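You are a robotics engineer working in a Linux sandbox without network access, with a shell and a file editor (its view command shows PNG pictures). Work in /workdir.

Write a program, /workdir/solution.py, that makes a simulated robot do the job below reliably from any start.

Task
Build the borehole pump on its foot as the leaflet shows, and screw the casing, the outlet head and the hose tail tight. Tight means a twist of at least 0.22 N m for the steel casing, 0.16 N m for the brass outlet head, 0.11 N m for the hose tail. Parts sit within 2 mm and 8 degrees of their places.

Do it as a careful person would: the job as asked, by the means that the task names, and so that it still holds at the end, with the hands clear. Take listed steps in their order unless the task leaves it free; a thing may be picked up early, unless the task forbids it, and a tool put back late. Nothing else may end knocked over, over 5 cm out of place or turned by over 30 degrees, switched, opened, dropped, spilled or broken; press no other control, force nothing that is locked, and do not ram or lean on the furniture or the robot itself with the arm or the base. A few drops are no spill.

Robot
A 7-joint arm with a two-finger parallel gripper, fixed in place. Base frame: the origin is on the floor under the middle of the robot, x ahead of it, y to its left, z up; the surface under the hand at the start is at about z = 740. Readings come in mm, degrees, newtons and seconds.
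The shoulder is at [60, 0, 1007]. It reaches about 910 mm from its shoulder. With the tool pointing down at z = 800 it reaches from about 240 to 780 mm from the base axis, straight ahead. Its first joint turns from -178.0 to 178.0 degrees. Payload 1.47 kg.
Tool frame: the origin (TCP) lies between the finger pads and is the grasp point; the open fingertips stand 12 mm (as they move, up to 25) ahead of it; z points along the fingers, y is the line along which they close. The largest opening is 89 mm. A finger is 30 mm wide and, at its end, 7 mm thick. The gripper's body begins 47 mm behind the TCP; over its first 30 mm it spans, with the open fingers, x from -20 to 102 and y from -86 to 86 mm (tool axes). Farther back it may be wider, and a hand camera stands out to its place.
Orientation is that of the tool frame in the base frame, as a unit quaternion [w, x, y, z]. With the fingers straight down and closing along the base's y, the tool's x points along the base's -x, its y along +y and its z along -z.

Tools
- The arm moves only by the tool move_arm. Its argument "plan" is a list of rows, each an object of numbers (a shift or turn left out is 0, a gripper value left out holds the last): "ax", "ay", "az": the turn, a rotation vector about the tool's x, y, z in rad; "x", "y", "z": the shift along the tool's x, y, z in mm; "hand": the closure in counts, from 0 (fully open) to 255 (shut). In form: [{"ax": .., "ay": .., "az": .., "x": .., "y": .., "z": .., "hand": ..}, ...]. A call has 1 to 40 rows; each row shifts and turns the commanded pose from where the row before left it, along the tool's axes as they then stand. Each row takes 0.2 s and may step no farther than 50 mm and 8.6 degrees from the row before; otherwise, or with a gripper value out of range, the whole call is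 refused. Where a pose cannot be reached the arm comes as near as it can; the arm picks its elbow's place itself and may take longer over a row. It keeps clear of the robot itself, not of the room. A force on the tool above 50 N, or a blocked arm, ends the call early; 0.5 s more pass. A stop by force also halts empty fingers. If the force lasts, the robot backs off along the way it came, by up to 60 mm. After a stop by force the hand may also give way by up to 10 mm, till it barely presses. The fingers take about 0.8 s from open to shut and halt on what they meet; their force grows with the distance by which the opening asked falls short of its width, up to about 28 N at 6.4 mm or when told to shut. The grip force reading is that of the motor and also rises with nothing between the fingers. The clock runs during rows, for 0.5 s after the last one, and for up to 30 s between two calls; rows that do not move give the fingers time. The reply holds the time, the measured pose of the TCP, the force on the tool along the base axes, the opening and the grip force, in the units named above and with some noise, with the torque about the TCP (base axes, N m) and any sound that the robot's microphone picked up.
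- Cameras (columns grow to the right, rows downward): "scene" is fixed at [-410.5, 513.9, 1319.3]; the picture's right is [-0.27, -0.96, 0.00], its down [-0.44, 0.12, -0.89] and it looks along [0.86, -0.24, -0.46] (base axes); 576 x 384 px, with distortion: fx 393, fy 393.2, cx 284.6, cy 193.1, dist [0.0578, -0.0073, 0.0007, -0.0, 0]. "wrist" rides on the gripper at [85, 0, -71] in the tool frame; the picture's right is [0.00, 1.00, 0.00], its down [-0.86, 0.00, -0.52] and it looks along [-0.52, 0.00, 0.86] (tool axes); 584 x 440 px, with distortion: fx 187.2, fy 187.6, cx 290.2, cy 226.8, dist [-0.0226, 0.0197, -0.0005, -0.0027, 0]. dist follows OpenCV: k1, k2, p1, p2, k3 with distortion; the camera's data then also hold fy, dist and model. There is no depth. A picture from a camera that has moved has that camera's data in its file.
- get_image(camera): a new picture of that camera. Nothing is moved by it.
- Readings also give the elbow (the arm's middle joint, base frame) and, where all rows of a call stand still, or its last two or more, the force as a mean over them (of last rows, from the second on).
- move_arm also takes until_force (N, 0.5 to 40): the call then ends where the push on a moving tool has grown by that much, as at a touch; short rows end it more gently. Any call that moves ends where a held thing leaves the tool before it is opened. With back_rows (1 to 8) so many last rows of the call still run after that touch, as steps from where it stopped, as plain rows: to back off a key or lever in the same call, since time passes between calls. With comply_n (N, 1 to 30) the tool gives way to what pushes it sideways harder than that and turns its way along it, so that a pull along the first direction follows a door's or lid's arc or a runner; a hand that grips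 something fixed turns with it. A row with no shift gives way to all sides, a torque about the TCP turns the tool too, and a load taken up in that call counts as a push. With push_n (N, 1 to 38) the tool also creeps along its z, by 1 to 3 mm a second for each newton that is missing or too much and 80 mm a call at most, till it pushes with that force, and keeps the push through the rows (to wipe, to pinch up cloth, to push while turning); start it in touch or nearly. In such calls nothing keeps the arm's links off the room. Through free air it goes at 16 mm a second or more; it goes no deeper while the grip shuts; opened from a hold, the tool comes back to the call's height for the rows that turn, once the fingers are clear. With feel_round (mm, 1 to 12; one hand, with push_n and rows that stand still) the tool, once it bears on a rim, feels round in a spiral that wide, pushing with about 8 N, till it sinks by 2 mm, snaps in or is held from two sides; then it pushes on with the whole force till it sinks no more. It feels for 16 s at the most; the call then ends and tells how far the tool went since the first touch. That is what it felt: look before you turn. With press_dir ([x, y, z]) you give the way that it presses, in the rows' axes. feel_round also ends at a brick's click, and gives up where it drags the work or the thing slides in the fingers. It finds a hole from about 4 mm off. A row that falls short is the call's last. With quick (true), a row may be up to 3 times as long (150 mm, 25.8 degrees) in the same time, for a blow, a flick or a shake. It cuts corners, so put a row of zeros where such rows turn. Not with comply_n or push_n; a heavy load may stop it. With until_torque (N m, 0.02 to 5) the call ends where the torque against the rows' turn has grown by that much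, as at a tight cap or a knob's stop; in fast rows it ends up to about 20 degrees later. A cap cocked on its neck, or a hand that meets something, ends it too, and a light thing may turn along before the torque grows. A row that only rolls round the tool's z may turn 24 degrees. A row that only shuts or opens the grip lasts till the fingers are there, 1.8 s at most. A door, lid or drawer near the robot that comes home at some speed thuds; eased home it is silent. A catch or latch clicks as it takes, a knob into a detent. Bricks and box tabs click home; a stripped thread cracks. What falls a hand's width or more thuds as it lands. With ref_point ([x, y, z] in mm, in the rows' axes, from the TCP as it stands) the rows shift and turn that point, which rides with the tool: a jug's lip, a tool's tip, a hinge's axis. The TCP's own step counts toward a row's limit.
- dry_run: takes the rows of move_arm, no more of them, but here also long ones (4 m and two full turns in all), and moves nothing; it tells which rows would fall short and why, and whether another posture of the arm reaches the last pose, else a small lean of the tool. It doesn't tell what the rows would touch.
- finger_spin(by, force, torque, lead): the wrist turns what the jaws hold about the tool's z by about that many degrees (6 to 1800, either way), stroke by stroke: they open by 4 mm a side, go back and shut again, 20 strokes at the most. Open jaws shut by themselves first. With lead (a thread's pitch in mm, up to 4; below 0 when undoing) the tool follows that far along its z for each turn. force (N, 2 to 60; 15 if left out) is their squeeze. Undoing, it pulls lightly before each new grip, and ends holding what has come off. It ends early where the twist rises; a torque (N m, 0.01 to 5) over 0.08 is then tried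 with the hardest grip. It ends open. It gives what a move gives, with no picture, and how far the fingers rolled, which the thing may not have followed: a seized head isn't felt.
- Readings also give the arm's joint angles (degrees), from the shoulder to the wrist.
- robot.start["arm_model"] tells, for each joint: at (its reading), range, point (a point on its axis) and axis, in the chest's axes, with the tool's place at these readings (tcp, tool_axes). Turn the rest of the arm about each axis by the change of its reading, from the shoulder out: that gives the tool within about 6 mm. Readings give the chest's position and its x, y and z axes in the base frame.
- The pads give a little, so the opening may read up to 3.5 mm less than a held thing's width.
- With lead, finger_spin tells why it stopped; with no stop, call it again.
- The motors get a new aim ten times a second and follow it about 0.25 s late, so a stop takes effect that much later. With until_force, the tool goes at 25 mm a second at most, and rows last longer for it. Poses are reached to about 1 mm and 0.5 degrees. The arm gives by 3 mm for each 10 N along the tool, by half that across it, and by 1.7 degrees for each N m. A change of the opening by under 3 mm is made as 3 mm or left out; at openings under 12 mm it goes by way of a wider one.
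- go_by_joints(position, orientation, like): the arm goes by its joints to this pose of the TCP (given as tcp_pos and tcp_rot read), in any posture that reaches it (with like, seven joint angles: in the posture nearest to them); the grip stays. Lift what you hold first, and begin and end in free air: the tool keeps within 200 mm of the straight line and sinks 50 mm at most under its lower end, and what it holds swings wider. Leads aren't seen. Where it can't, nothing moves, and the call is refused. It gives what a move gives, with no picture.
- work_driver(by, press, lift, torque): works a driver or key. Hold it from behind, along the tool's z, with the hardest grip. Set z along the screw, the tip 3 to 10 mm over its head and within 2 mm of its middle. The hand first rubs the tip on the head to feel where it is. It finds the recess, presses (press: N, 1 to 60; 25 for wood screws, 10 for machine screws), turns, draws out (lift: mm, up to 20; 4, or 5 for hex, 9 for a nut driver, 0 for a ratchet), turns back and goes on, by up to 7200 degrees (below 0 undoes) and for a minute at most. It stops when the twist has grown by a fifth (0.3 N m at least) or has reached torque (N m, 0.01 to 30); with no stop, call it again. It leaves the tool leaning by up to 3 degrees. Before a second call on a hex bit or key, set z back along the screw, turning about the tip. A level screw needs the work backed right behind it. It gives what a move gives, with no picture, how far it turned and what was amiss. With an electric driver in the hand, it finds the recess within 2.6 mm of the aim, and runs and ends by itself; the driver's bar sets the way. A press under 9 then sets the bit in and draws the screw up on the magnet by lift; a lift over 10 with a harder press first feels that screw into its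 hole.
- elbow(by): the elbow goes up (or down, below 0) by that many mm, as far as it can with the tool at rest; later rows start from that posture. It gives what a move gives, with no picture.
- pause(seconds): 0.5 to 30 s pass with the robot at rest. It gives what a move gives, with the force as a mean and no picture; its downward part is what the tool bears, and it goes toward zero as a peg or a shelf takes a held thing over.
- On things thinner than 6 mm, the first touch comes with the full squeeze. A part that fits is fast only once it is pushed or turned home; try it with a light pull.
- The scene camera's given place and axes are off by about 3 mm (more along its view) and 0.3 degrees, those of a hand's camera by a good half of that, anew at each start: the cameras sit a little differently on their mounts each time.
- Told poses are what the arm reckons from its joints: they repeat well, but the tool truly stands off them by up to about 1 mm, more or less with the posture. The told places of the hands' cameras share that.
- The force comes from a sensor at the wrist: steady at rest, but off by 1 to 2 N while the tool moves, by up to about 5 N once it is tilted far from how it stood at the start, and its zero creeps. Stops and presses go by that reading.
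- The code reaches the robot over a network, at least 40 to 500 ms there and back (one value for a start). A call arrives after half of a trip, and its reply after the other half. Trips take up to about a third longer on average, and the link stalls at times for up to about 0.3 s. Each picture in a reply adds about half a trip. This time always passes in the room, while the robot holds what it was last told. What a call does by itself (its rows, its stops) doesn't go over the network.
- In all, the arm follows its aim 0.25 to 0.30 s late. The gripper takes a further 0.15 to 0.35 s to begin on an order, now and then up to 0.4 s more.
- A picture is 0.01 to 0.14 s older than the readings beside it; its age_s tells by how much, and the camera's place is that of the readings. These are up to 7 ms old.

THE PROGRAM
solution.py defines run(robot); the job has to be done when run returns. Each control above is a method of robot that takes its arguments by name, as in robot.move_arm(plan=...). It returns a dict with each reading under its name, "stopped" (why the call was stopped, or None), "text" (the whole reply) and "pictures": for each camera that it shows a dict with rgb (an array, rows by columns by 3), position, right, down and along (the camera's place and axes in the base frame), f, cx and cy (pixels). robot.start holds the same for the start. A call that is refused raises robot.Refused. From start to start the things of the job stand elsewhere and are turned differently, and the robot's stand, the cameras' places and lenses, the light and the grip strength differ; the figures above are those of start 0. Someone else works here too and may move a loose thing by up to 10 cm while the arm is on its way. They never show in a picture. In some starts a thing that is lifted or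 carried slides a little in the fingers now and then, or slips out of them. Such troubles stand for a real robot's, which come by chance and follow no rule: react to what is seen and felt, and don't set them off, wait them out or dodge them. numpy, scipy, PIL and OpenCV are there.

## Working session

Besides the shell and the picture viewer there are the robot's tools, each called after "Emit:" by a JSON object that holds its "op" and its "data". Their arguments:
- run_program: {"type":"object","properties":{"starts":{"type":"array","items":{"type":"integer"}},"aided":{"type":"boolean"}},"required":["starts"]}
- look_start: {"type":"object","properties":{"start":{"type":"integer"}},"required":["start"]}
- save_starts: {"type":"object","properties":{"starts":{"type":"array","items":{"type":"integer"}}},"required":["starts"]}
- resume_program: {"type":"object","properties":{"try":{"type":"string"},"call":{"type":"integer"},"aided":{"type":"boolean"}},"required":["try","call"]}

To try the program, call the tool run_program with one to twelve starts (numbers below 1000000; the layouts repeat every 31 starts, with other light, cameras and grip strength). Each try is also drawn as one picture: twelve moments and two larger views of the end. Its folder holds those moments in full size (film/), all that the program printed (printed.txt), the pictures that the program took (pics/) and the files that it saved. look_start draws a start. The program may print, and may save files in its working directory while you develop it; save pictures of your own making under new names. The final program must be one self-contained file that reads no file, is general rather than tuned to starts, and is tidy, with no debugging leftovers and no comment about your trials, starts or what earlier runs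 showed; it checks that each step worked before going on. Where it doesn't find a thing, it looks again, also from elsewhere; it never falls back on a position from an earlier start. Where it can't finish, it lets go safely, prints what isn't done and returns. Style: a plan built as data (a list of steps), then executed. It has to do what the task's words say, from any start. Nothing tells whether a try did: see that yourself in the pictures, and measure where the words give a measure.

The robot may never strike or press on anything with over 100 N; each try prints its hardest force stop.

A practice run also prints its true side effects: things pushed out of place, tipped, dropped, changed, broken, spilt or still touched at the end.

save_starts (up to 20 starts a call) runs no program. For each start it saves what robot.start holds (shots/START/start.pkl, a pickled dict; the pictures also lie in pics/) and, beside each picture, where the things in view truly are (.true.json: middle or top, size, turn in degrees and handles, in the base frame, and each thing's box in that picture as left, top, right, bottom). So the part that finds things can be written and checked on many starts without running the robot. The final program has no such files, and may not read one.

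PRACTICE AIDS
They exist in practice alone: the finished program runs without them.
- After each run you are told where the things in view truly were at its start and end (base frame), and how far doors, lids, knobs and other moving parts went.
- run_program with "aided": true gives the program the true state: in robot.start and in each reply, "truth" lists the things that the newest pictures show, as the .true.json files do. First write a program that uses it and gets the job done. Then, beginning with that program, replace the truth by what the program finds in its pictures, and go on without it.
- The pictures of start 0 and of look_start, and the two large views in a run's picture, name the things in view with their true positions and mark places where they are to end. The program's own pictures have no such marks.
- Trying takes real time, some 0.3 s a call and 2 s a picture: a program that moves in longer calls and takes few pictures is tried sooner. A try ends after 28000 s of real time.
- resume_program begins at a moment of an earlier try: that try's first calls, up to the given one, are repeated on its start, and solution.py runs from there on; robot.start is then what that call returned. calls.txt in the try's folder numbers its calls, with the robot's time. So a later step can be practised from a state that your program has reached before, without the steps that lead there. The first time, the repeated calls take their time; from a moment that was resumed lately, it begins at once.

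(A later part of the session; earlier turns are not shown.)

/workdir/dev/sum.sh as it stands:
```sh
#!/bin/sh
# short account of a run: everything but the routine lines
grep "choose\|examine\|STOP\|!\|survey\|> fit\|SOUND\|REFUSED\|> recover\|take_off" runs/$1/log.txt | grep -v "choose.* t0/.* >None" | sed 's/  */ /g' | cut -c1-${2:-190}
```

```bash
cd /workdir && dev/sum.sh 036_start82 200 | sed 's/; the commanded.*//' | grep -v "> fit" | head -24;  grep -v "rims\|hex_corner\|> carry" runs/036_start82/log.txt | sed 's/  */ /g' | awk '/fit \(poppet/{f=1} f' | cut -c1-185 | sed 's/; the commanded.*//' | grep -v "   ! " | head -48
```

```text
56 examine(poppet[406.1 -28.9 758.4] t117/98) -> poppet[405.7 -28.5 757.4] t124/107 [('impeller', [397.0, 2.0, 746.0], -94.0, 0), ('d poppet', [405.0, -29.0, 758.0], 30.0, 57)]
74 examine(tail[489.2 60.6 751.7] t95/-82) -> tail[486.8 65.2 763. ] t0/0 [('ose tail', [487.0, 65.0, 763.0], -62.0, 0)]
74 survey() -> None 16 parts (poppet[405.7 -28.5 757.4] t124/107)
165 ! close_on: Trouble('the fingers did not close on the diffuser')
165 > recover (diffuser@83)
215 examine(poppet[406.2 -28.4 758.6] t115/98) -> poppet[405.7 -28.3 757.2] t125/105 [('impeller', [397.0, 2.0, 746.0], -94.0, 0), ('d poppet', [405.0, -29.0, 758.0], 30.0, 57)]
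233 examine(tail[488.9 62. 751.7] t95/-86) -> tail[486.9 65.1 763. ] t0/0 [('ose tail', [487.0, 65.0, 763.0], -62.0, 0)]
233 survey() -> None 12 parts (poppet[405.7 -28.3 757.2] t125/105)
318 STOP move_arm stopped in row 8: the held thing left the tool
318 ! carry: Trouble('stopped in row 8: the held thing left the tool
318 > recover (diffuser@121)
366 examine(poppet[406.5 -29.7 758.8] t114/100) -> poppet[405.7 -28.3 757.3] t125/104 [('d poppet', [405.0, -29.0, 758.0], 30.0, 57)]
384 examine(tail[489.3 62.7 751.7] t95/-83) -> tail[486.7 65.2 763. ] t0/0 [('ose tail', [487.0, 65.0, 763.0], -62.0, 0)]
384 survey() -> None 8 parts (poppet[405.7 -28.3 757.3] t125/104)
401 choose(impeller) -> poppet[405.7 -28.3 757.3] t125/104 P[402.4 -15.3 771.1] y104 l-33.0 r83 >55.90074802206891 
438 examine(poppet[ 502.7 -355.7 755.6] t36/11) -> poppet[ 505.5 -359.6 755.2] t45/-3 [('d poppet', [505.0, -360.0, 755.0], -102.0, 134)]
493 choose(poppet) -> poppet[ 505.5 -359.6 755.2] t45/-3 P[ 521.4 -360.3 785.1] y-3 l0.0 r35 >None 
519 > recover (poppet@176)
522 ! carry: Trouble('the arm fell short')
522 ! set_aside: Trouble('the arm fell short')
522 ! recover: Trouble('the arm fell short')
522 > recover (poppet@176)
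546 examine(poppet[ 444.7 -343.8 752. ] t0/26) -> poppet[ 446.2 -341.1 755.2] t45/-180 [('d poppet', [446.0, -341.0, 755.0], -71.0, 133)]
546 choose(poppet) -> poppet[ 446.2 -341.1 755.2] t45/-180 P[ 430.3 -341.1 785.1] y-180 l-0.0 r-137 >None 
493 > fit (poppet@176)
493 choose(poppet) -> poppet[ 505.5 -359.6 755.2] t45/-3 P[ 521.4 -360.3 785.1] y-3 l0.0 r35 >None 
500 lower(P[ 521.4 -360.3 785.1] y-3 l0.0 r35) -> 0.02 d[-0. 0.1 0. ] F[-0.3, -0.3, -0.4]
501 close_on(poppet[ 505.5 -359.6 755.2] t45/-3, P[ 521.4 -360.3 785.1] y-3 l0.0 r35, 12.40) -> None o8.1 G[-15.9 -0. 29.9] l45.0 j[-38 34 0 99 0 45 -34]
506 look_in_hand() -> None G[-15. 1.7 30.9] l45.0 j[ -81 -16 33 136 61 64 -111] [('d poppet', [461.0, -196.0, 951.0], -73.0, 178)]
509 lower(P[ 509.9 -164. 960.4] y31 l45.0 r71) -> 16.27 d[-0.4 -0. 0. ] F[-0.7, -0.3, 0.4]
510 feel_down() -> None d[0. 0. 0.] F[-4.9, -4.0, 7.9]
511 lower(P[ 509.5 -163.7 960.4] y31 l44.8 r71) -> 15.07 d[ 0.4 -0.4 0. ] F[-0.8, 0.0, -0.2]
512 feel_down() -> None d[0. 0. 0.] F[0.7, -4.9, 6.6]
513 lower(P[ 509.7 -164.2 960.4] y31 l45.3 r71) -> 14.27 d[ 0.3 -0.4 0. ] F[-0.2, -0.6, -0.2]
514 feel_down() -> None d[0. 0. 0.] F[-2.6, 6.4, 9.3]
515 lower(P[ 513.7 -163.2 960.4] y32 l46.2 r72) -> 13.57 d[-0.6 -2.5 0. ] F[-1.3, 0.1, 0.7]
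516 feel_down() -> None d[0. 0. 0.] F[1.7, -1.3, 6.2]
517 lower(P[ 503.6 -167.5 960.4] y30 l46.2 r72) -> 8.87 d[-1.5 -1.5 0. ] F[-0.9, -0.6, 0.8]
519 > recover (poppet@176)
521 > set_aside (44.99)
522 ! carry: Trouble('the arm fell short')
522 ! set_aside: Trouble('the arm fell short')
522 ! recover: Trouble('the arm fell short')
522 > recover (poppet@176)
524 > set_aside (44.99)
527 lower(P[ 433.3 -343.7 784.4] y8 l45.0 r70) -> -0.83 d[-0.2 0. -0.8] F[-0.2, -0.2, -0.6]
546 examine(poppet[ 444.7 -343.8 752. ] t0/26) -> poppet[ 446.2 -341.1 755.2] t45/-180 [('d poppet', [446.0, -341.0, 755.0], -71.0, 133)]
546 choose(poppet) -> poppet[ 446.2 -341.1 755.2] t45/-180 P[ 430.3 -341.1 785.1] y-180 l-0.0 r-137 >None 
553 lower(P[ 430.3 -341.1 785.1] y-180 l-0.0 r-137) -> 0.32 d[0. 0.2 0.3] F[0.2, -0.2, 0.1]
554 close_on(poppet[ 446.2 -341.1 755.2] t45/-180, P[ 430.3 -341.1 785.1] y-180 l-0.0 r-137, 12.40) -> None o8.1 G[-15.9 -0. 29.9] l45.0 j[-42 22 0 121 0 36 137]
558 look_in_hand() -> None G[-15.5 1.3 30.4] l45.0 j[-16 -14 21 138 -49 53 104] [('d poppet', [496.0, -95.0, 952.0], 46.0, 178)]
561 lower(P[ 517.9 -149.4 960.5] y-69 l45.0 r-71) -> 16.32 d[ 0.6 -0.1 0. ] F[-0.2, 0.1, 0.8]
562 feel_down() -> None d[0. 0. 0.] F[1.3, 1.2, 7.3]
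563 lower(P[ 518. -147.1 960.5] y-71 l45.1 r-74) -> 14.32 d[ 0. -0.1 0. ] F[-0.3, -0.3, 0.7]
564 feel_down() -> None d[0. 0. 0.] F[2.5, -1.3, 6.3]
565 lower(P[ 515.1 -147.4 960.5] y-72 l46.1 r-75) -> 11.82 d[-0.7 1.6 0. ] F[1.2, 1.5, 1.0]
566 feel_down() -> None d[0. 0. 0.] F[0.3, -1.7, 6.8]
567 lower(P[ 504.7 -144.1 960.5] y-72 l46.0 r-76) -> 7.92 d[0.5 0.4 0. ] F[0.8, 0.1, 1.1]
568 feel_down() -> None d[0. 0. 0.] F[0.6, -2.8, 8.1]
569 lower(P[ 505.1 -142.1 960.5] y-72 l45.7 r-76) -> 5.92 d[0.7 0.7 5.9] F[-1.7, -2.3, 17.3]
575 lower(P[ 517.8 -152.9 967.8] y-69 l45.0 r-71) -> 8.80 d[0.5 0.3 0. ] F[0.1, 0.2, 0.2]
576 gauge(poppet, 176) -> 2.80 
576 > recover (poppet@176)
581 lower(P[ 517.8 -152.9 967.8] y-69 l45.0 r-71) -> 9.40 d[0.7 0.3 0. ] F[-0.1, 0.4, 1.0]
582 gauge(poppet, 176) -> 3.40 
582 > take_off (poppet@176, 179.40)
588 lower(P[ 516.9 -150.4 966.8] y-69 l45.0 r-71) -> 8.70 d[-0. 0.4 0. ] F[0.0, -0.5, 0.5]
588 ! close_on: Trouble('the fingers met something on their way down to the poppet')
588 ! take_off: Trouble('the fingers met something on their way down to the poppet')
588 ! recover: Trouble('the fingers met something on their way down to the poppet')
588 > recover (poppet@176)
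593 lower(P[ 517.8 -152.9 967.8] y-69 l45.0 r-71) -> 8.90 d[0.4 0.3 0. ] F[0.4, -0.1, 0.7]
```

```bash
cd /workdir; wc -l src/*.py; cat dev/build.sh dev/sum.sh
```

```text
  210 src/a_geometry.py
  154 src/b_parts.py
  344 src/c_vision.py
  190 src/d_bench.py
  198 src/e_plan.py
  154 src/f_arm.py
  407 src/g_job.py
 1657 total
#!/bin/sh
# usage: build.sh [extra dev files appended]
cd /workdir && cat src/*.py "$@" > solution.py && python -c "import ast;ast.parse(open('solution.py').read())" && wc -l solution.py
#!/bin/sh
# short account of a run: everything but the routine lines
grep "choose\|examine\|STOP\|!\|survey\|> fit\|SOUND\|REFUSED\|> recover\|take_off" runs/$1/log.txt | grep -v "choose.* t0/.* >None" | sed 's/  */ /g' | cut -c1-${2:-190}
```

```bash
cd /workdir; cat src/a_geometry.py src/b_parts.py
```

```text
"""Builds the borehole pump on its foot and screws the casing, outlet head and hose tail tight.

Lengths are in mm and angles in degrees, in the base frame unless a name says otherwise.
"""
from dataclasses import dataclass, replace
from functools import lru_cache
from itertools import islice

import cv2
import numpy as np
from scipy import ndimage
from scipy.optimize import least_squares
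from scipy.spatial.transform import Rotation

TABLE = 740.0
UP = np.array([0.0, 0.0, 1.0])
SHOULDER = np.array([60.0, 0.0, 0.0])
CAMERA = np.array([85.0, 0.0, -71.0])   # the wrist camera in the tool frame
WRIST = np.array([0.0, 0.0, -250.0])    # the wrist's middle in the tool frame
LEAN = 33.0   # at this lean the camera looks straight down


class Trouble(Exception):
    """A step did not work out; the message says what was seen or felt."""


# ---------------------------------------------------------------- geometry

def wrap(angle, period=360.0):
    return (angle + period / 2) % period - period / 2


def heading(angle):
    return np.array([np.cos(np.radians(angle)), np.sin(np.radians(angle)), 0.0])


def bearing(vector):
    return float(np.degrees(np.arctan2(vector[1], vector[0])))


def turn(rotation_vector):
    return cv2.Rodrigues(np.radians(np.asarray(rotation_vector, float)))[0]


def apart(a, b):
    """Distance seen from above."""
    return float(np.hypot(a[0] - b[0], a[1] - b[1]))


def at_height(point, z):
    return np.array([point[0], point[1], z], float)


def grid(*axes):
    return np.stack(np.meshgrid(*axes, indexing="ij"), -1).astype(float)


def circle(step):
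    return np.array([heading(angle) for angle in range(0, 360, step)])


CIRCLE, FINE_CIRCLE = circle(15), circle(5)


def fingertip(opening):
    """How far the fingertips stand ahead of the TCP; they swing on 55 mm links."""
    return float(np.sqrt(55 ** 2 - (opening / 2 - 9) ** 2) - 30)


def hand_pieces(opening):
    """The hand as convex pieces in the tool frame, each given by two rectangles; the pads come first."""
    half, tip = opening / 2, fingertip(opening)
    fingers = [(((-15, 15), (half, half + 7), tip), ((-15, 15), (half, half + 13), tip - 42)),
               (((-9, 9), (half + 6, half + 14), tip - 27), ((-14, 14), (half, half + 20), tip - 42)),
               (((-14, 14), (half, half + 20), tip - 42), ((-14, 14), (half / 2, half + 34), -47)),
               (((-14, 14), (0, half + 34), -47), ((-14, 14), (0, half + 42), -77))]
    body = [(((-24, 29), (-50, 50), -47), ((-37, 37), (-50, 50), -75)),
            (((-37, 37), (-50, 50), -75), ((-45, 45), (-50, 50), -170)),
            (((-57, -36), (-17, 17), -79), ((-57, -36), (-17, 17), -114)),
            (((72, 98), (-13, 13), -55), ((68, 102), (-13, 13), -95)),
            (((35, 85), (-10, 10), -85), ((35, 60), (-10, 10), -125))]

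    def corners(piece, side=1):
        return np.array([[[(x, side * y, z) for y in ys] for x in xs] for xs, ys, z in piece], float)

    return [corners(piece, side) for piece in fingers for side in (1, -1)] + [corners(piece) for piece in body]


@lru_cache(None)
def hand_points(opening):
    """Points all over the hand in the tool frame: those of the pads, and those of the rest."""
    def skin(corners, spacing):
        counts = [int(np.linalg.norm(np.diff(corners, axis=axis), axis=3).max() / spacing) + 2 for axis in range(3)]
        shares = grid(*(np.linspace(0, 1, count) for count in counts)).reshape(-1, 3)
        shares = shares[(shares % 1 == 0).any(axis=1)]
        return np.einsum("ni,nj,nk,ijkx->nx", *np.stack([1 - shares.T, shares.T], -1), corners)

    pieces = hand_pieces(opening)
    return np.vstack([skin(piece, 5) for piece in pieces[:2]]), np.vstack([skin(piece, 11) for piece in pieces[2:]])


@dataclass(frozen=True, eq=False)
class Pose:
    """A tool pose with the fingers closing level.

    yaw is the direction of the camera's side; lean swings the fingers towards that side.
    """
    at: np.ndarray
    yaw: float
    lean: float

    @staticmethod
    def placing(tool_point, point, yaw, lean):
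        """The pose that brings a point of the tool frame to a point in the room."""
        return Pose(point - Pose(point, yaw, lean).axes @ tool_point, yaw, lean)

    @property
    def axes(self):
        return turn([0, 0, self.yaw]) @ np.diag([1.0, -1.0, -1.0]) @ turn([0, self.lean, 0])

    @property
    def roll(self):
        """The yaw against the way in which the arm reaches out."""
        return wrap(self.yaw - bearing(self.to_room(WRIST) - SHOULDER))

    @property
    def in_plane(self):
        return abs(self.roll) < 1

    def to_room(self, tool_points):
        return self.at + tool_points @ self.axes.T

    def shifted(self, by):
        return replace(self, at=self.at + by)

    def raised(self, by):
        return self.shifted(by * UP)

    def at_height(self, z):
        return replace(self, at=at_height(self.at, z))

    def way_to(self, goal, step=40.0, swing=7.5):
        """Poses up to goal. The wrist curves round the shoulder and never winds past its stop."""
        a, b = self.to_room(WRIST) - SHOULDER, goal.to_room(WRIST) - SHOULDER
        sweep = wrap(bearing(b) - bearing(a))
        spin, tip = sweep + goal.roll - self.roll, goal.lean - self.lean
        count = int(np.hypot(spin, tip) / swing) + 1
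        while True:
            way = [Pose.placing(WRIST, SHOULDER + ((1 - f) * np.hypot(*a[:2]) + f * np.hypot(*b[:2]))
                                * heading(bearing(a) + f * sweep) + (a[2] + f * (b[2] - a[2])) * UP,
                                self.yaw + f * spin, self.lean + f * tip) for f in np.arange(count + 1) / count]
            longest = np.linalg.norm(np.diff([pose.at for pose in way], axis=0), axis=1).max()
            if longest <= step:
                return way[1:]
            count = int(count * longest / step) + 1


class Kinematics:
    """The arm's chain, used to judge reach and where the links are."""

    def __init__(self, start):
        model, chest = start["arm_model"], np.array(start["chest position"])
        self.zero, self.limits = np.array(model["at"]), np.array(model["range"])
        self.points, self.tcp = model["point"] + chest, model["tcp"] + chest
        self.axes = np.array([axis / np.linalg.norm(axis) for axis in np.array(model["axis"])])
        self.tool = Rotation.from_matrix(np.transpose(model["tool_axes"])).as_matrix()

    def forward(self, joints):
        rotation, shift, points, axes = np.eye(3), np.zeros(3), [], []
        for point, axis, angle in zip(self.points, self.axes, joints - self.zero):
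            points.append(rotation @ point + shift)
            axes.append(rotation @ axis)
            step = turn(axis * angle)
            shift = shift + rotation @ (point - step @ point)
            rotation = rotation @ step
        return rotation @ self.tcp + shift, rotation @ self.tool, np.array(points), np.array(axes)

    def solve(self, pose):
        """Joint angles for the pose with the elbow up, or None if it is out of reach."""
        axes = pose.axes
        joints = np.array([wrap(pose.yaw - pose.roll), 20, 0, 90, 0, 90, -pose.roll])
        for _ in range(25):
            tcp, tool, points, joint_axes = self.forward(joints)
            error = np.r_[pose.at - tcp, 200 * cv2.Rodrigues(axes @ tool.T)[0].ravel(), -200 * np.radians(joints[2])]
            if np.abs(error).max() < 0.7:
                return joints
            jacobian = np.vstack([np.cross(joint_axes, tcp - points).T, 200 * joint_axes.T, 200 * np.eye(7)[2]])
            step = np.linalg.solve(jacobian.T @ jacobian + 30 * np.eye(7), jacobian.T @ error)
            joints = np.clip(joints + np.degrees(step) / max(1, np.abs(step).max() / 0.5),
                             self.limits[:, 0] + 6, self.limits[:, 1] - 6)
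        return None

    def link_points(self, pose, slack=0):
        """Points under the forearm and wrist, or None unless the arm can move freely about the pose.

        slack lets the joints go that much nearer to their limits. A straight wrist can only follow
        moves in the arm's own plane.
        """
        joints = self.solve(pose) if apart(pose.to_room(WRIST), SHOULDER) > 230 - slack else None
        if joints is None or np.any(np.abs(joints - (0, 0, 0, 103, 0, 0, 0))[[0, 3, 4, 6]] > np.add((98, 65, 160, 160), slack)):
            return None
        if joints[5] < 16 - slack and not pose.in_plane:
            return None
        _, _, points, axes = self.forward(joints)
        bow = points[4] - 45 * axes[5]
        spine = np.vstack([np.linspace(points[4] - 300 * axes[4], points[4], 16), np.linspace(bow - 100 * axes[4], bow, 5),
                           np.linspace(points[4], pose.to_room(WRIST), 4),
                           pose.to_room(np.linspace(WRIST, (0, 0, -175), 4))])
        ball = np.vstack([CIRCLE[::2], 0.7 * (CIRCLE[::3] - UP), -UP])
        return (spine[:, None] + 52 * ball).reshape(-1, 3)


# ---------------------------------------------------------------- the parts and the plan

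@dataclass(frozen=True)
class Mark:
    """Tells a part's like ends apart: its colour on one circle against that on another, each as (radius, height)."""
    circle: tuple
    against: tuple
    upright: float       # the ratio when the part is upright
    upside_down: float
    spokes: int = 0      # if given, a pattern of so many spokes is measured on the first circle


@dataclass(frozen=True)
class Kind:
    """A part's shape about its axis and how it is handled. Heights count from its lower end."""
    name: str
    colour: str
    outline: tuple          # corners of the outer shape as (radius, height)
    rims: tuple             # circles that show from above, the surest first: (radius, height, the side its colour is on)
    under: tuple            # the same when it is upside down
    mark: Mark = None
    bore: float = 0.0       # radius of the hole right through it
    hold: float = 0.0       # where the fingertips cross its axis for fitting
    leans: tuple = (45, 33)   # the tool's leans for fitting; the shaft has to pass between palm and camera
    probe: float = 0.0      # the opening at which the fingertips can press on its top
    rests: tuple = (0, 90, 180)   # tilts at which it can lie on the bench

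    @property
    def height(self):
        return self.outline[-1][1]

    @property
    def radius(self):
        return max(r for r, _ in self.outline)

    @property
    def waist(self):
        """The height of the middle of its widest section."""
        return float(np.mean([z for r, z in self.outline if r == self.radius]))

    def width_at(self, height):
        return 2 * np.interp(height, *np.transpose(self.outline)[::-1])


INSIDE, EITHER, OUTSIDE = 1, 0, -1
SCREEN = Kind("intake screen", "blue", ((30, 0), (30, 22)),
              rims=((30, 22, INSIDE), (28, 0, OUTSIDE)), under=(),
              bore=28, hold=13, leans=(37.3,), probe=52, rests=(0, 90))
IMPELLER = Kind("impeller", "cream", ((19.4, 0), (19.4, 11)),
                rims=((19.4, 11, INSIDE), (5.5, 11, OUTSIDE)), under=((19.4, 0, INSIDE),),
                mark=Mark((7.8, 11), (13, 11), 1.0, 0.6), bore=5.5, hold=4.8, leans=(45, 37), probe=20)
DIFFUSER = Kind("diffuser", "black", ((24.5, 0), (24.5, 19), (21.7, 22)),
                rims=((24.5, 19, INSIDE, 0), (7.3, 22, EITHER)), under=((6.7, 19.5, OUTSIDE), (23.5, 0, INSIDE, 19)),
                mark=Mark((16, 21), (16, 21), 0.05, 0.012, spokes=9), bore=7.3, hold=7, leans=(45, 37), probe=22)
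GUIDE = Kind("shaft guide", "green", ((24.5, 0), (24.5, 30)),
             rims=((24.5, 29, INSIDE),), under=((24.5, 0, INSIDE),),
             mark=Mark((16, 30), (22, 30), 0.6, 1.0), bore=4.5, hold=12, probe=22)
POPPET = Kind("poppet", "red", ((3.5, 0), (3.5, 13), (20, 13), (20, 16.5), (6.2, 17), (6.2, 30)),
              rims=((20, 16, INSIDE),), under=((20, 13, INSIDE),),
              mark=Mark((1.5, 28), (13, 16), 1.0, 0.1), hold=22, rests=(0, 36, 135, 180))
CASING = Kind("casing", "steel", ((27.5, 0), (27.5, 144)),
              rims=((25, 144, INSIDE), (25, 0, EITHER)), under=((25, 0, INSIDE), (25, 144, EITHER)),
              bore=25, hold=114, probe=46)
HEAD = Kind("outlet head", "brass", ((24.5, 0), (24.5, 5), (27.5, 5), (27.5, 18), (13, 28), (13, 35.5)),
            rims=((27.5, 18, INSIDE),), under=((27.5, 5, INSIDE),),
            bore=8, hold=9, probe=16, rests=(0, 90, 132, 180))
TAIL = Kind("hose tail", "steel", ((8, 0), (8, 9), (12, 9), (12, 20), (6.7, 20), (6.7, 46)),
            rims=((4.2, 46, INSIDE), (6.4, 46, OUTSIDE), (11.4, 20, OUTSIDE)),
            under=((4.2, 0, INSIDE), (8, 0, OUTSIDE), (11.4, 9, OUTSIDE)), bore=4, hold=27, rests=(0, 95, 180))


@dataclass(frozen=True)
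class Step:
    """One picture of the leaflet: a part, and the height over the bench at which its lower end is to sit."""
    kind: Kind
    seat: float
    twist: float = 0.0      # in N m, for a part that is screwed on
    wrench: float = 0.0     # how far up the part the fingertips reach to screw it

    @property
    def landing(self):
        """Where its lower end comes to rest before it is screwed on."""
        return self.seat + (THREAD if self.twist else 0)


PLAN = [
    Step(SCREEN, 28),
    *(step for stage in range(5) for step in (Step(IMPELLER, 67 + 19 * stage), Step(DIFFUSER, 64 + 19 * stage))),
    Step(GUIDE, 159),
    Step(POPPET, 176),
    Step(CASING, 52, twist=0.22, wrench=107),
    Step(HEAD, 190.5, twist=0.16, wrench=7),
    Step(TAIL, 217, twist=0.11, wrench=11),
]
PITCH, THREAD = 1.5, 4.5   # of all three threads: the pitch, and the length that is screwed in
SHAFT_TIP, HEX_TOP = 172.0, 155.0
FOOT_TOP, FULL_HEIGHT = 67.0, 226.0   # the height of the pump's body before the first step and before the last


@dataclass(frozen=True, eq=False)
class Part:
    """A part in the room: the middle of its axis, and the direction of its upper end."""
    kind: Kind
    centre: np.ndarray
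    axis: np.ndarray

    @staticmethod
    def resting(kind, place, tilt=0.0, towards=0.0):
        sin, cos = np.sin(np.radians(tilt)), np.cos(np.radians(tilt))
        rise = max(r * abs(sin) - (z - kind.height / 2) * cos for r, z in kind.outline)
        return Part(kind, at_height(place, TABLE + rise), sin * heading(towards) + cos * UP)

    @property
    def tilt(self):
        return float(np.degrees(np.arctan2(np.hypot(*self.axis[:2]), self.axis[2])))

    @property
    def lowest(self):
        return float(self.rings(self.kind.outline)[..., 2].min())

    @property
    def on_end(self):
        return abs(self.axis[2]) > 0.99

    @property
    def stands(self):
        return self.on_end and self.lowest < TABLE + 2

    @property
    def rims(self):
        return self.kind.rims if self.axis[2] > 0 else self.kind.under

    def at(self, height):
        return self.centre + (height - self.kind.height / 2) * self.axis

    def rings(self, corners, directions=CIRCLE):
        """Points round the axis for each (radius, height)."""
        spokes = directions @ turn(self.tilt * heading(bearing(self.axis) + 90)).T
        corners = np.asarray(corners, float).reshape(len(corners), -1, 2)
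        return self.at(corners[..., 1:]) + corners[..., :1] * spokes

    def surface(self, spacing=2.0, directions=FINE_CIRCLE):
        """Points all over the outer shape."""
        outline = np.array([(0, 0), *self.kind.outline, (0, self.kind.height)], float)
        corners = [np.linspace(a, b, int(np.linalg.norm(b - a) / spacing) + 2) for a, b in zip(outline, outline[1:])]
        return self.rings(np.vstack(corners), directions).reshape(-1, 3)

    def touches(self, points, margin):
        heights = (points - self.at(0)) @ self.axis
        radii = np.linalg.norm(np.cross(points - self.centre, self.axis), axis=1)
        return bool(np.any((np.abs(heights - self.kind.height / 2) < self.kind.height / 2 + margin)
                           & (radii < self.kind.width_at(heights) / 2 + margin)))
```

```bash
cd /workdir; cat src/g_job.py
```

```text
# ---------------------------------------------------------------- the job

# where the camera goes to survey the bench, as (u, v, which way its side of the hand points)
SURVEY = ((-60, 200, 1), (30, 0, 1), (-60, -200, 1), (-60, 110, -1), (40, -100, -1), (-80, -260, -1), (60, -380, -1))
ROLL = 50.0      # the hand works this far to either side of the arm's plane, where the wrist is well bent
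PLAY = 1.8       # a part that is felt within this of its height is in its place
ATTEMPTS = 6


class Job:
    def __init__(self, robot):
        self.arm = Arm(robot)
        self.todo = list(PLAN)
        self.bench = None
        self.grip = None   # the part in the hand
        self.corner = 0.0  # for an impeller in the hand: where a corner of its bore points, against the hand's yaw
        self.zero = 0.0    # how much too high everything on the pump feels
        self.surveys = 0   # each new survey looks from other places
        self.tried = []    # the poses at which parts were to be taken, so that a second try differs from the first

    def relief(self, parts=None, built=None):
        bench = self.bench
        return Relief(bench, self.arm.kinematics, bench.parts if parts is None else parts,
                      bench.built if built is None else built)

    # ------------------------------------------------------------ looking

    def look_down(self, place, height, yaw):
        """A picture from that height over place, or from as near there as the arm may go."""
        pose = self.arm.within_reach(Pose.placing(CAMERA, at_height(place, TABLE + height), yaw, LEAN))
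        if pose.at[2] < CRUISE and self.bench:
            pose = self.relief().lifted(pose, 89) or self.arm.overhead(pose)
        try:
            self.arm.cruise(pose)
        except Trouble as trouble:
            print(f"Looking from where the arm has got to: {trouble}")
        return self.arm.look(self.bench.ground) if self.bench else self.arm.look()

    def sightings(self):
        """Likely places of the foot: from the first pictures, then from views across the whole reach."""
        pictures = self.arm.robot.start["pictures"]
        first = [sight_foot(self.arm.view(pictures["wrist"])), sight_foot(View(pictures["scene"]))]
        yield from sorted(first, key=lambda sighting: -sighting[0])
        for direction in (10, 45, -25, 80, -60):
            yield sight_foot(self.look_down(SHOULDER + 520 * heading(direction), 500, direction))

    def find_foot(self):
        for likelihood, place in self.sightings():
            if likelihood < 0.3:
                continue
            try:
                outward = bearing(place - SHOULDER)
                view = self.look_down(place, 400, outward + ROLL)
                foot, facing = measure_foot(view, sight_foot(view)[1])
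                views = [self.look_down(foot, 300, outward + roll) for roll in (ROLL, -ROLL)]
                foot, facing, self.arm.mount = calibrate(views, foot, facing)
                self.bench = Bench(foot, facing)
                return
            except Trouble as trouble:
                print(f"Looking on for the foot: {trouble}")
        raise Trouble("the pump's foot was not found")

    def survey(self):
        """Finds all the parts that are still to be fitted, and looks closer at those that are hard to make out."""
        self.clear_away(89)
        shift = 45 * min(self.surveys, 1) * heading(135 * self.surveys)[:2]
        self.surveys += 1
        views = [self.look_down(self.bench.point(shift + (u, v)), 460, self.bench.facing + 80 * side)
                 for u, v, side in SURVEY]
        self.bench.take_stock(views, [step.kind for step in self.todo])
        for part in list(self.bench.parts):
            if part.kind in (POPPET, TAIL) or not part.stands:
                self.examine(part)

    def examine(self, part):
        """Finds a part anew in close views from four sides."""
        self.clear_away(89)
        outward = bearing(part.centre - SHOULDER)
        tall = 2 * (part.centre[2] - TABLE)
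        views = [self.look_down(part.centre - (115 + 0.3 * tall) * heading(outward + side), 185 + tall,
                                outward + np.copysign(ROLL + 15, side))
                 for side in np.copysign(1, self.arm.pose.roll) * np.array([130, 45, -45, -130])]
        return self.bench.find_again(views, part)

    def look_in_hand(self):
        """Measures how the part sits between the pads."""
        view, pose = self.arm.look(self.bench.ground), self.arm.measured
        part, share = fit_rims(view, self.grip.held(pose), reach=5, rise=2, swing=2 * pose.axes[:, 1])
        grip = Grip.of(part, pose, self.grip.width)
        if share < 0.35 or abs(grip.lean - self.grip.lean) > 10:
            raise Trouble(f"the {part.kind.name} does not sit as it should in the hand")
        self.grip = grip

    # ------------------------------------------------------------ handling

    def clear_away(self, opening):
        """Takes the empty hand up and sets its opening there."""
        self.arm.rise()
        self.arm.set_opening(opening)

    def best_pick(self, parts, picks):
        """The best of the picks for these parts that also has a way out into the open, or None."""
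        reliefs = {part: self.relief([other for other in self.bench.parts if other is not part]) for part in parts}
        return best([pick for part in parts for pick in picks(part)],
                    lambda pick: pick.merit(reliefs[pick.part], self.tried),
                    lambda pick: reliefs[pick.part].route(pick.pose, eased(pick.pose, 0), pick.grip))

    def boxed_in(self):
        """The parts that the hand could no longer get at beside the finished pump."""
        later = self.relief([], FULL_HEIGHT)
        return [part for part in self.bench.parts if apart(part.centre, self.bench.foot) < 160
                and all(pick.merit(later) is None for pick in moving_picks(part))]

    def in_the_way(self, parts):
        """The loose parts that spoil the best grip which there would be on one of these without them."""
        bare = self.relief([])
        pick = best([pick for part in parts for pick in fitting_picks(part) + moving_picks(part) + tight_picks(part)],
                    lambda pick: pick.merit(bare, self.tried))
        if pick is None:
            return []
        self.bench.keep_free = bare.points(pick.pose, pick.opening)
        room = min(bare.room(pick.pose, pick.opening), 8)
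        return [other for other in self.bench.parts
                if other is not pick.part and self.relief([other]).room(pick.pose, pick.opening) < room]

    def choose(self, kind):
        """A pick for fitting a part of this kind, or else one that makes that possible."""
        bench, wanted = self.bench, self.bench.of_kind(kind)
        if not wanted:
            raise Trouble(f"no {kind.name} is in sight")
        free = [part for part in wanted if not bench.burdens(part)]
        burdens = [other for part in wanted for other in bench.burdens(part)]
        boxed_in = self.boxed_in()
        pick = (self.best_pick([part for part in boxed_in if part in free], fitting_picks)
                or self.best_pick(boxed_in, moving_picks) or self.best_pick(free, fitting_picks)
                or self.best_pick(free, moving_picks) or self.best_pick(burdens, moving_picks)
                or self.best_pick(self.in_the_way(free or burdens), moving_picks)
                or self.best_pick(wanted + burdens, tight_picks))
        if pick is None:
            raise Trouble(f"the hand cannot get at the {kind.name}")
        self.tried.append(pick.pose)
        return pick

    def take(self, pick):
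        """Takes a part after a last look at it. Returns False if it is not as it was thought to be."""
        self.clear_away(pick.opening)
        self.arm.cruise(pick.pose.raised(HOVER))
        view = self.arm.look(self.bench.ground)
        part = confirm(view, pick.part)
        if part is None:
            if self.examine(pick.part) is None:
                self.survey()
            return False
        if part.axis @ pick.part.axis < 0.99:
            self.bench.parts[self.bench.parts.index(pick.part)] = part
            return False
        if part.kind is IMPELLER:
            self.corner = hex_corner(view, part) - pick.pose.yaw
        self.close_on(part, pick.pose.shifted(part.centre - pick.part.centre), pick.width)
        self.bench.parts.remove(pick.part)
        return True

    def close_on(self, part, pose, width):
        self.arm.move(pose.at_height(self.arm.pose.at[2]))
        if self.arm.lower(pose, force=6) > 1.5:
            raise Trouble(f"the fingers met something on their way down to the {part.kind.name}")
        self.arm.set_opening(0)
        if not -5 < self.arm.opening - width < 3:
            self.arm.set_opening(max(width, self.arm.opening) + 2 * GAP)
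            raise Trouble(f"the fingers did not close on the {part.kind.name}")
        self.grip = Grip.of(part, self.arm.pose, width)

    def carry(self, goal):
        """Takes the part in the hand to goal, low over the bench."""
        way = self.relief().route(self.arm.pose, goal, self.grip)
        if way is None:
            raise Trouble(f"there is no way for the {self.grip.kind.name}")
        self.arm.move(*way, goal)

    def release(self):
        self.arm.set_opening(self.grip.width + 2 * GAP)
        self.grip = None

    def set_aside(self, lean):
        """Sets the part in the hand down in the open at that lean, and sees how it has come to rest."""
        arm, grip, relief = self.arm, self.grip, self.relief()
        poses = [grip.set_down(place, bearing(place - SHOULDER) + roll, lean)
                 for place in self.bench.free_places() for roll in range(-100, 101, 25)]
        pose = best(poses, lambda pose: relief.merit(pose, grip.width + 2 * GAP, grip, side=arm.pose.roll),
                    lambda pose: relief.route(arm.pose, pose.raised(20), grip))
        if pose is None:
            raise Trouble(f"there is no room to set the {grip.kind.name} down")
        self.carry(pose.raised(20))
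        arm.lower(pose.raised(-3), force=3)
        part = grip.held(arm.pose)
        self.release()
        self.bench.parts.append(part)
        self.examine(part)

    def fetch(self, kind):
        """Ends with a part of this kind in the hand, held for fitting."""
        for _ in range(12):
            pick = self.choose(kind)
            if self.take(pick):
                if pick.lean_after is None:
                    return
                self.set_aside(pick.lean_after)
        raise Trouble(f"the {kind.name} could not be made ready")

    # ------------------------------------------------------------ at the pump

    def best_yaw(self, pose_at, opening, yaws=None):
        """The yaw at which the hand works best at the pump; pose_at gives the pose for a yaw."""
        relief = self.relief(built=0)
        yaws = bearing(self.bench.foot - SHOULDER) + np.arange(-120, 121, 10) if yaws is None else yaws
        yaw = best(yaws, lambda yaw: relief.merit(pose_at(yaw), opening, side=self.arm.pose.roll))
        if yaw is None:
            raise Trouble("the hand has no room at the pump")
        return yaw

    def insert(self, step):
        """Lowers the part in the hand onto the pump and lets go of it."""
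        arm, bench, opening = self.arm, self.bench, self.grip.width + 2 * GAP
        entry = max(SHAFT_TIP, bench.built) + 8 - step.landing

        def landed(yaw):
            return self.grip.upright(bench.foot + step.landing * UP, yaw)

        keyed = bench.facing - self.corner + np.arange(0, 360, 60) if step.kind is IMPELLER else None
        yaw = self.best_yaw(landed, opening, keyed)
        self.carry(landed(yaw).shifted(entry * UP - 70 * heading(yaw)))
        self.look_in_hand()
        arm.move(landed(yaw).raised(entry))
        short = arm.lower(landed(yaw).raised(-3), force=10) - 3
        for twist in (4, -4, 8, -8):
            if short < PLAY:
                break
            if step.kind is IMPELLER and step.landing + short < HEX_TOP + 4:
                arm.move(landed(yaw + twist).raised(short + 2))
            else:
                arm.feel_down(force=10, radius=4)
            short = arm.lower(arm.pose.at_height(landed(yaw).at[2] - 3), force=10) - 3
        if short > 2 * PLAY:
            arm.move(arm.pose.raised(entry - short))
            raise Trouble(f"the {step.kind.name} stops {short:.0f} mm over its place")
        self.release()
        self.check(step.kind, step.landing)

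    def gauge(self, kind, seat, above):
        """How much too high a part with that seat stands, as felt on its top from `above` mm up; -6 if it is not there."""
        arm = self.arm

        def touching(yaw):
            corner = np.array([-14, 0, fingertip(kind.probe)])
            return Pose.placing(corner, self.bench.foot + (seat + kind.height) * UP, yaw, 45)

        pose = touching(arm.pose.yaw)
        if apart(pose.at, arm.pose.at) < 10 and abs(pose.lean - arm.pose.lean) < 20:
            arm.move(arm.pose.at_height(pose.at[2] + above), pose.raised(above))
        else:
            pose = touching(self.best_yaw(touching, kind.probe))
            arm.cruise(pose.raised(above))
        arm.set_opening(kind.probe)
        excess = arm.lower(pose.raised(self.zero - 6), force=4, gently=above + 6) - 6
        arm.move(arm.pose.raised(8))
        if kind is SCREEN and excess < PLAY:   # its top is flush with the foot's shoulder, so it has to be seen too
            arm.set_opening(89)
            view = arm.look(self.bench.ground)
            screen = Part(kind, self.bench.foot + (seat + kind.height / 2) * UP, UP)
            return excess if ring_values(view, view.likeness["blue"], screen, 29, 22).mean() > 0.25 else -6
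        return excess

    def feel_foot(self):
        """Touches the bare foot, whose top is shaped like a diffuser's. Later touches are measured from this one."""
        zero = self.gauge(DIFFUSER, FOOT_TOP - DIFFUSER.height, above=12)
        if abs(zero) < 4:
            self.zero = zero

    def check(self, kind, seat):
        excess = self.gauge(kind, seat, above=12)
        if abs(excess) > PLAY:
            raise Trouble(f"the top of the {kind.name} is felt {excess:+.1f} mm from its place")

    def set_wrench(self, step, height):
        """Puts the open fingers straight down round a threaded part whose lower end is at that height."""
        width = step.kind.width_at(step.wrench)

        def round_it(yaw):
            return Pose.placing(fingertip(width) * UP, self.bench.foot + (height + step.wrench) * UP, yaw, 0)

        pose = round_it(bearing(self.bench.foot - SHOULDER))
        self.clear_away(width + 2 * GAP)
        self.arm.cruise(pose.raised(step.kind.height - step.wrench + 10))
        if self.arm.lower(pose, force=6) > 1.5:
            raise Trouble(f"the fingers do not pass round the {step.kind.name}")
        return width

    def tighten(self, step, height):
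        """Screws a part down from that height. Tells whether it then bears its twist."""
        arm, width = self.arm, self.set_wrench(step, height)
        tight = arm.spin(360 * max(height - step.seat + 1.5, 1) / PITCH, 1.36 * step.twist)
        if tight:
            arm.set_opening(0)
            tight = arm.meets_twist(1.15 * step.twist)
        arm.set_opening(width + 2 * GAP)
        return tight

    def screw(self, step, height):
        """Screws a part home. If it twice fails to end tight in its place, it is undone and set aside."""
        for _ in range(2):
            tight = self.tighten(step, height)
            height = step.seat + self.gauge(step.kind, step.seat, above=12)
            if tight and abs(height - step.seat) < PLAY:
                return
        width = self.set_wrench(step, height)
        self.arm.spin(-360 * (THREAD + 1.5) / PITCH, torque=0.6)
        self.arm.set_opening(width + 2 * GAP)
        self.take_off(step, step.landing + self.gauge(step.kind, step.landing, above=12))
        raise Trouble(f"the {step.kind.name} did not become tight in its place")

    def take_off(self, step, height):
        """Takes a part that is stuck with its lower end at that height off the pump and sets it aside."""
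        kind, width = step.kind, step.kind.width_at(step.kind.hold)
        part = Part(kind, self.bench.foot + (height + kind.height / 2) * UP, UP)

        def holding(yaw):
            return Pose.placing(fitting_point(width), part.at(kind.hold), yaw, kind.leans[0])

        pose = holding(self.best_yaw(holding, width + 2 * GAP))
        self.clear_away(width + 2 * GAP)
        self.arm.cruise(pose.raised(HOVER))
        self.close_on(part, pose, width)
        try:
            self.arm.pull_up(max(SHAFT_TIP, self.bench.built, height) + 10 - height)
        except Trouble:
            self.release()
            raise
        self.set_aside(kind.leans[0])

    def recover(self, step):
        """Empties the hand and finds out where the part is. Returns its height if it sits on the pump."""
        if self.let_go():
            return None
        self.clear_away(step.kind.probe)
        excess = self.gauge(step.kind, step.landing, above=max(SHAFT_TIP, self.bench.built) + 12 - step.landing)
        if excess > PLAY:
            self.take_off(step, step.landing + excess)
        elif step.landing + excess > step.seat - 1.2:
            return step.landing + excess
        else:
            self.survey()
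        return None

    def let_go(self):
        """Sets down what the hand still holds, and tells whether there was anything."""
        holding = bool(self.grip) and self.arm.opening > self.grip.width / 3
        if holding:
            self.arm.move(self.arm.pose.raised(20))
            self.set_aside(float(np.clip(self.grip.lean, LEANS[0], LEANS[-1])))
        self.grip = None
        return holding

    def finish(self):
        """Leaves the hand empty and clear of the work. A part with nowhere to go is put straight down."""
        try:
            self.let_go()
        except Trouble:
            if self.grip:
                self.arm.lower(self.arm.pose.raised(TABLE - self.grip.held(self.arm.pose).lowest), force=3)
                self.release()
        self.clear_away(89)

    def fit(self, step):
        """Does one step of the plan, and starts it over after a mishap."""
        for attempt in range(ATTEMPTS):
            try:
                height = self.recover(step) if attempt else None
                if height is None:
                    self.fetch(step.kind)
                    self.insert(step)
                if step.twist:
                    self.screw(step, height or step.landing)
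                self.bench.add_to_pump(step)
                return
            except Trouble as trouble:
                print(f"Trouble with the {step.kind.name}: {trouble}")
        raise Trouble(f"the {step.kind.name} could not be fitted")


def run(robot):
    job = Job(robot)
    try:
        job.find_foot()
        job.survey()
        job.feel_foot()
        while job.todo:
            job.fit(job.todo[0])
            job.todo.pop(0)
        print("The pump is built, and its three threads are tight.")
    except (Trouble, robot.Refused) as trouble:
        print(f"Stopped: {trouble}. Not fitted: {', '.join(step.kind.name for step in job.todo)}.")
    try:
        job.finish()
    except (Trouble, robot.Refused) as trouble:
        print(f"The hand could not be cleared: {trouble}")
```

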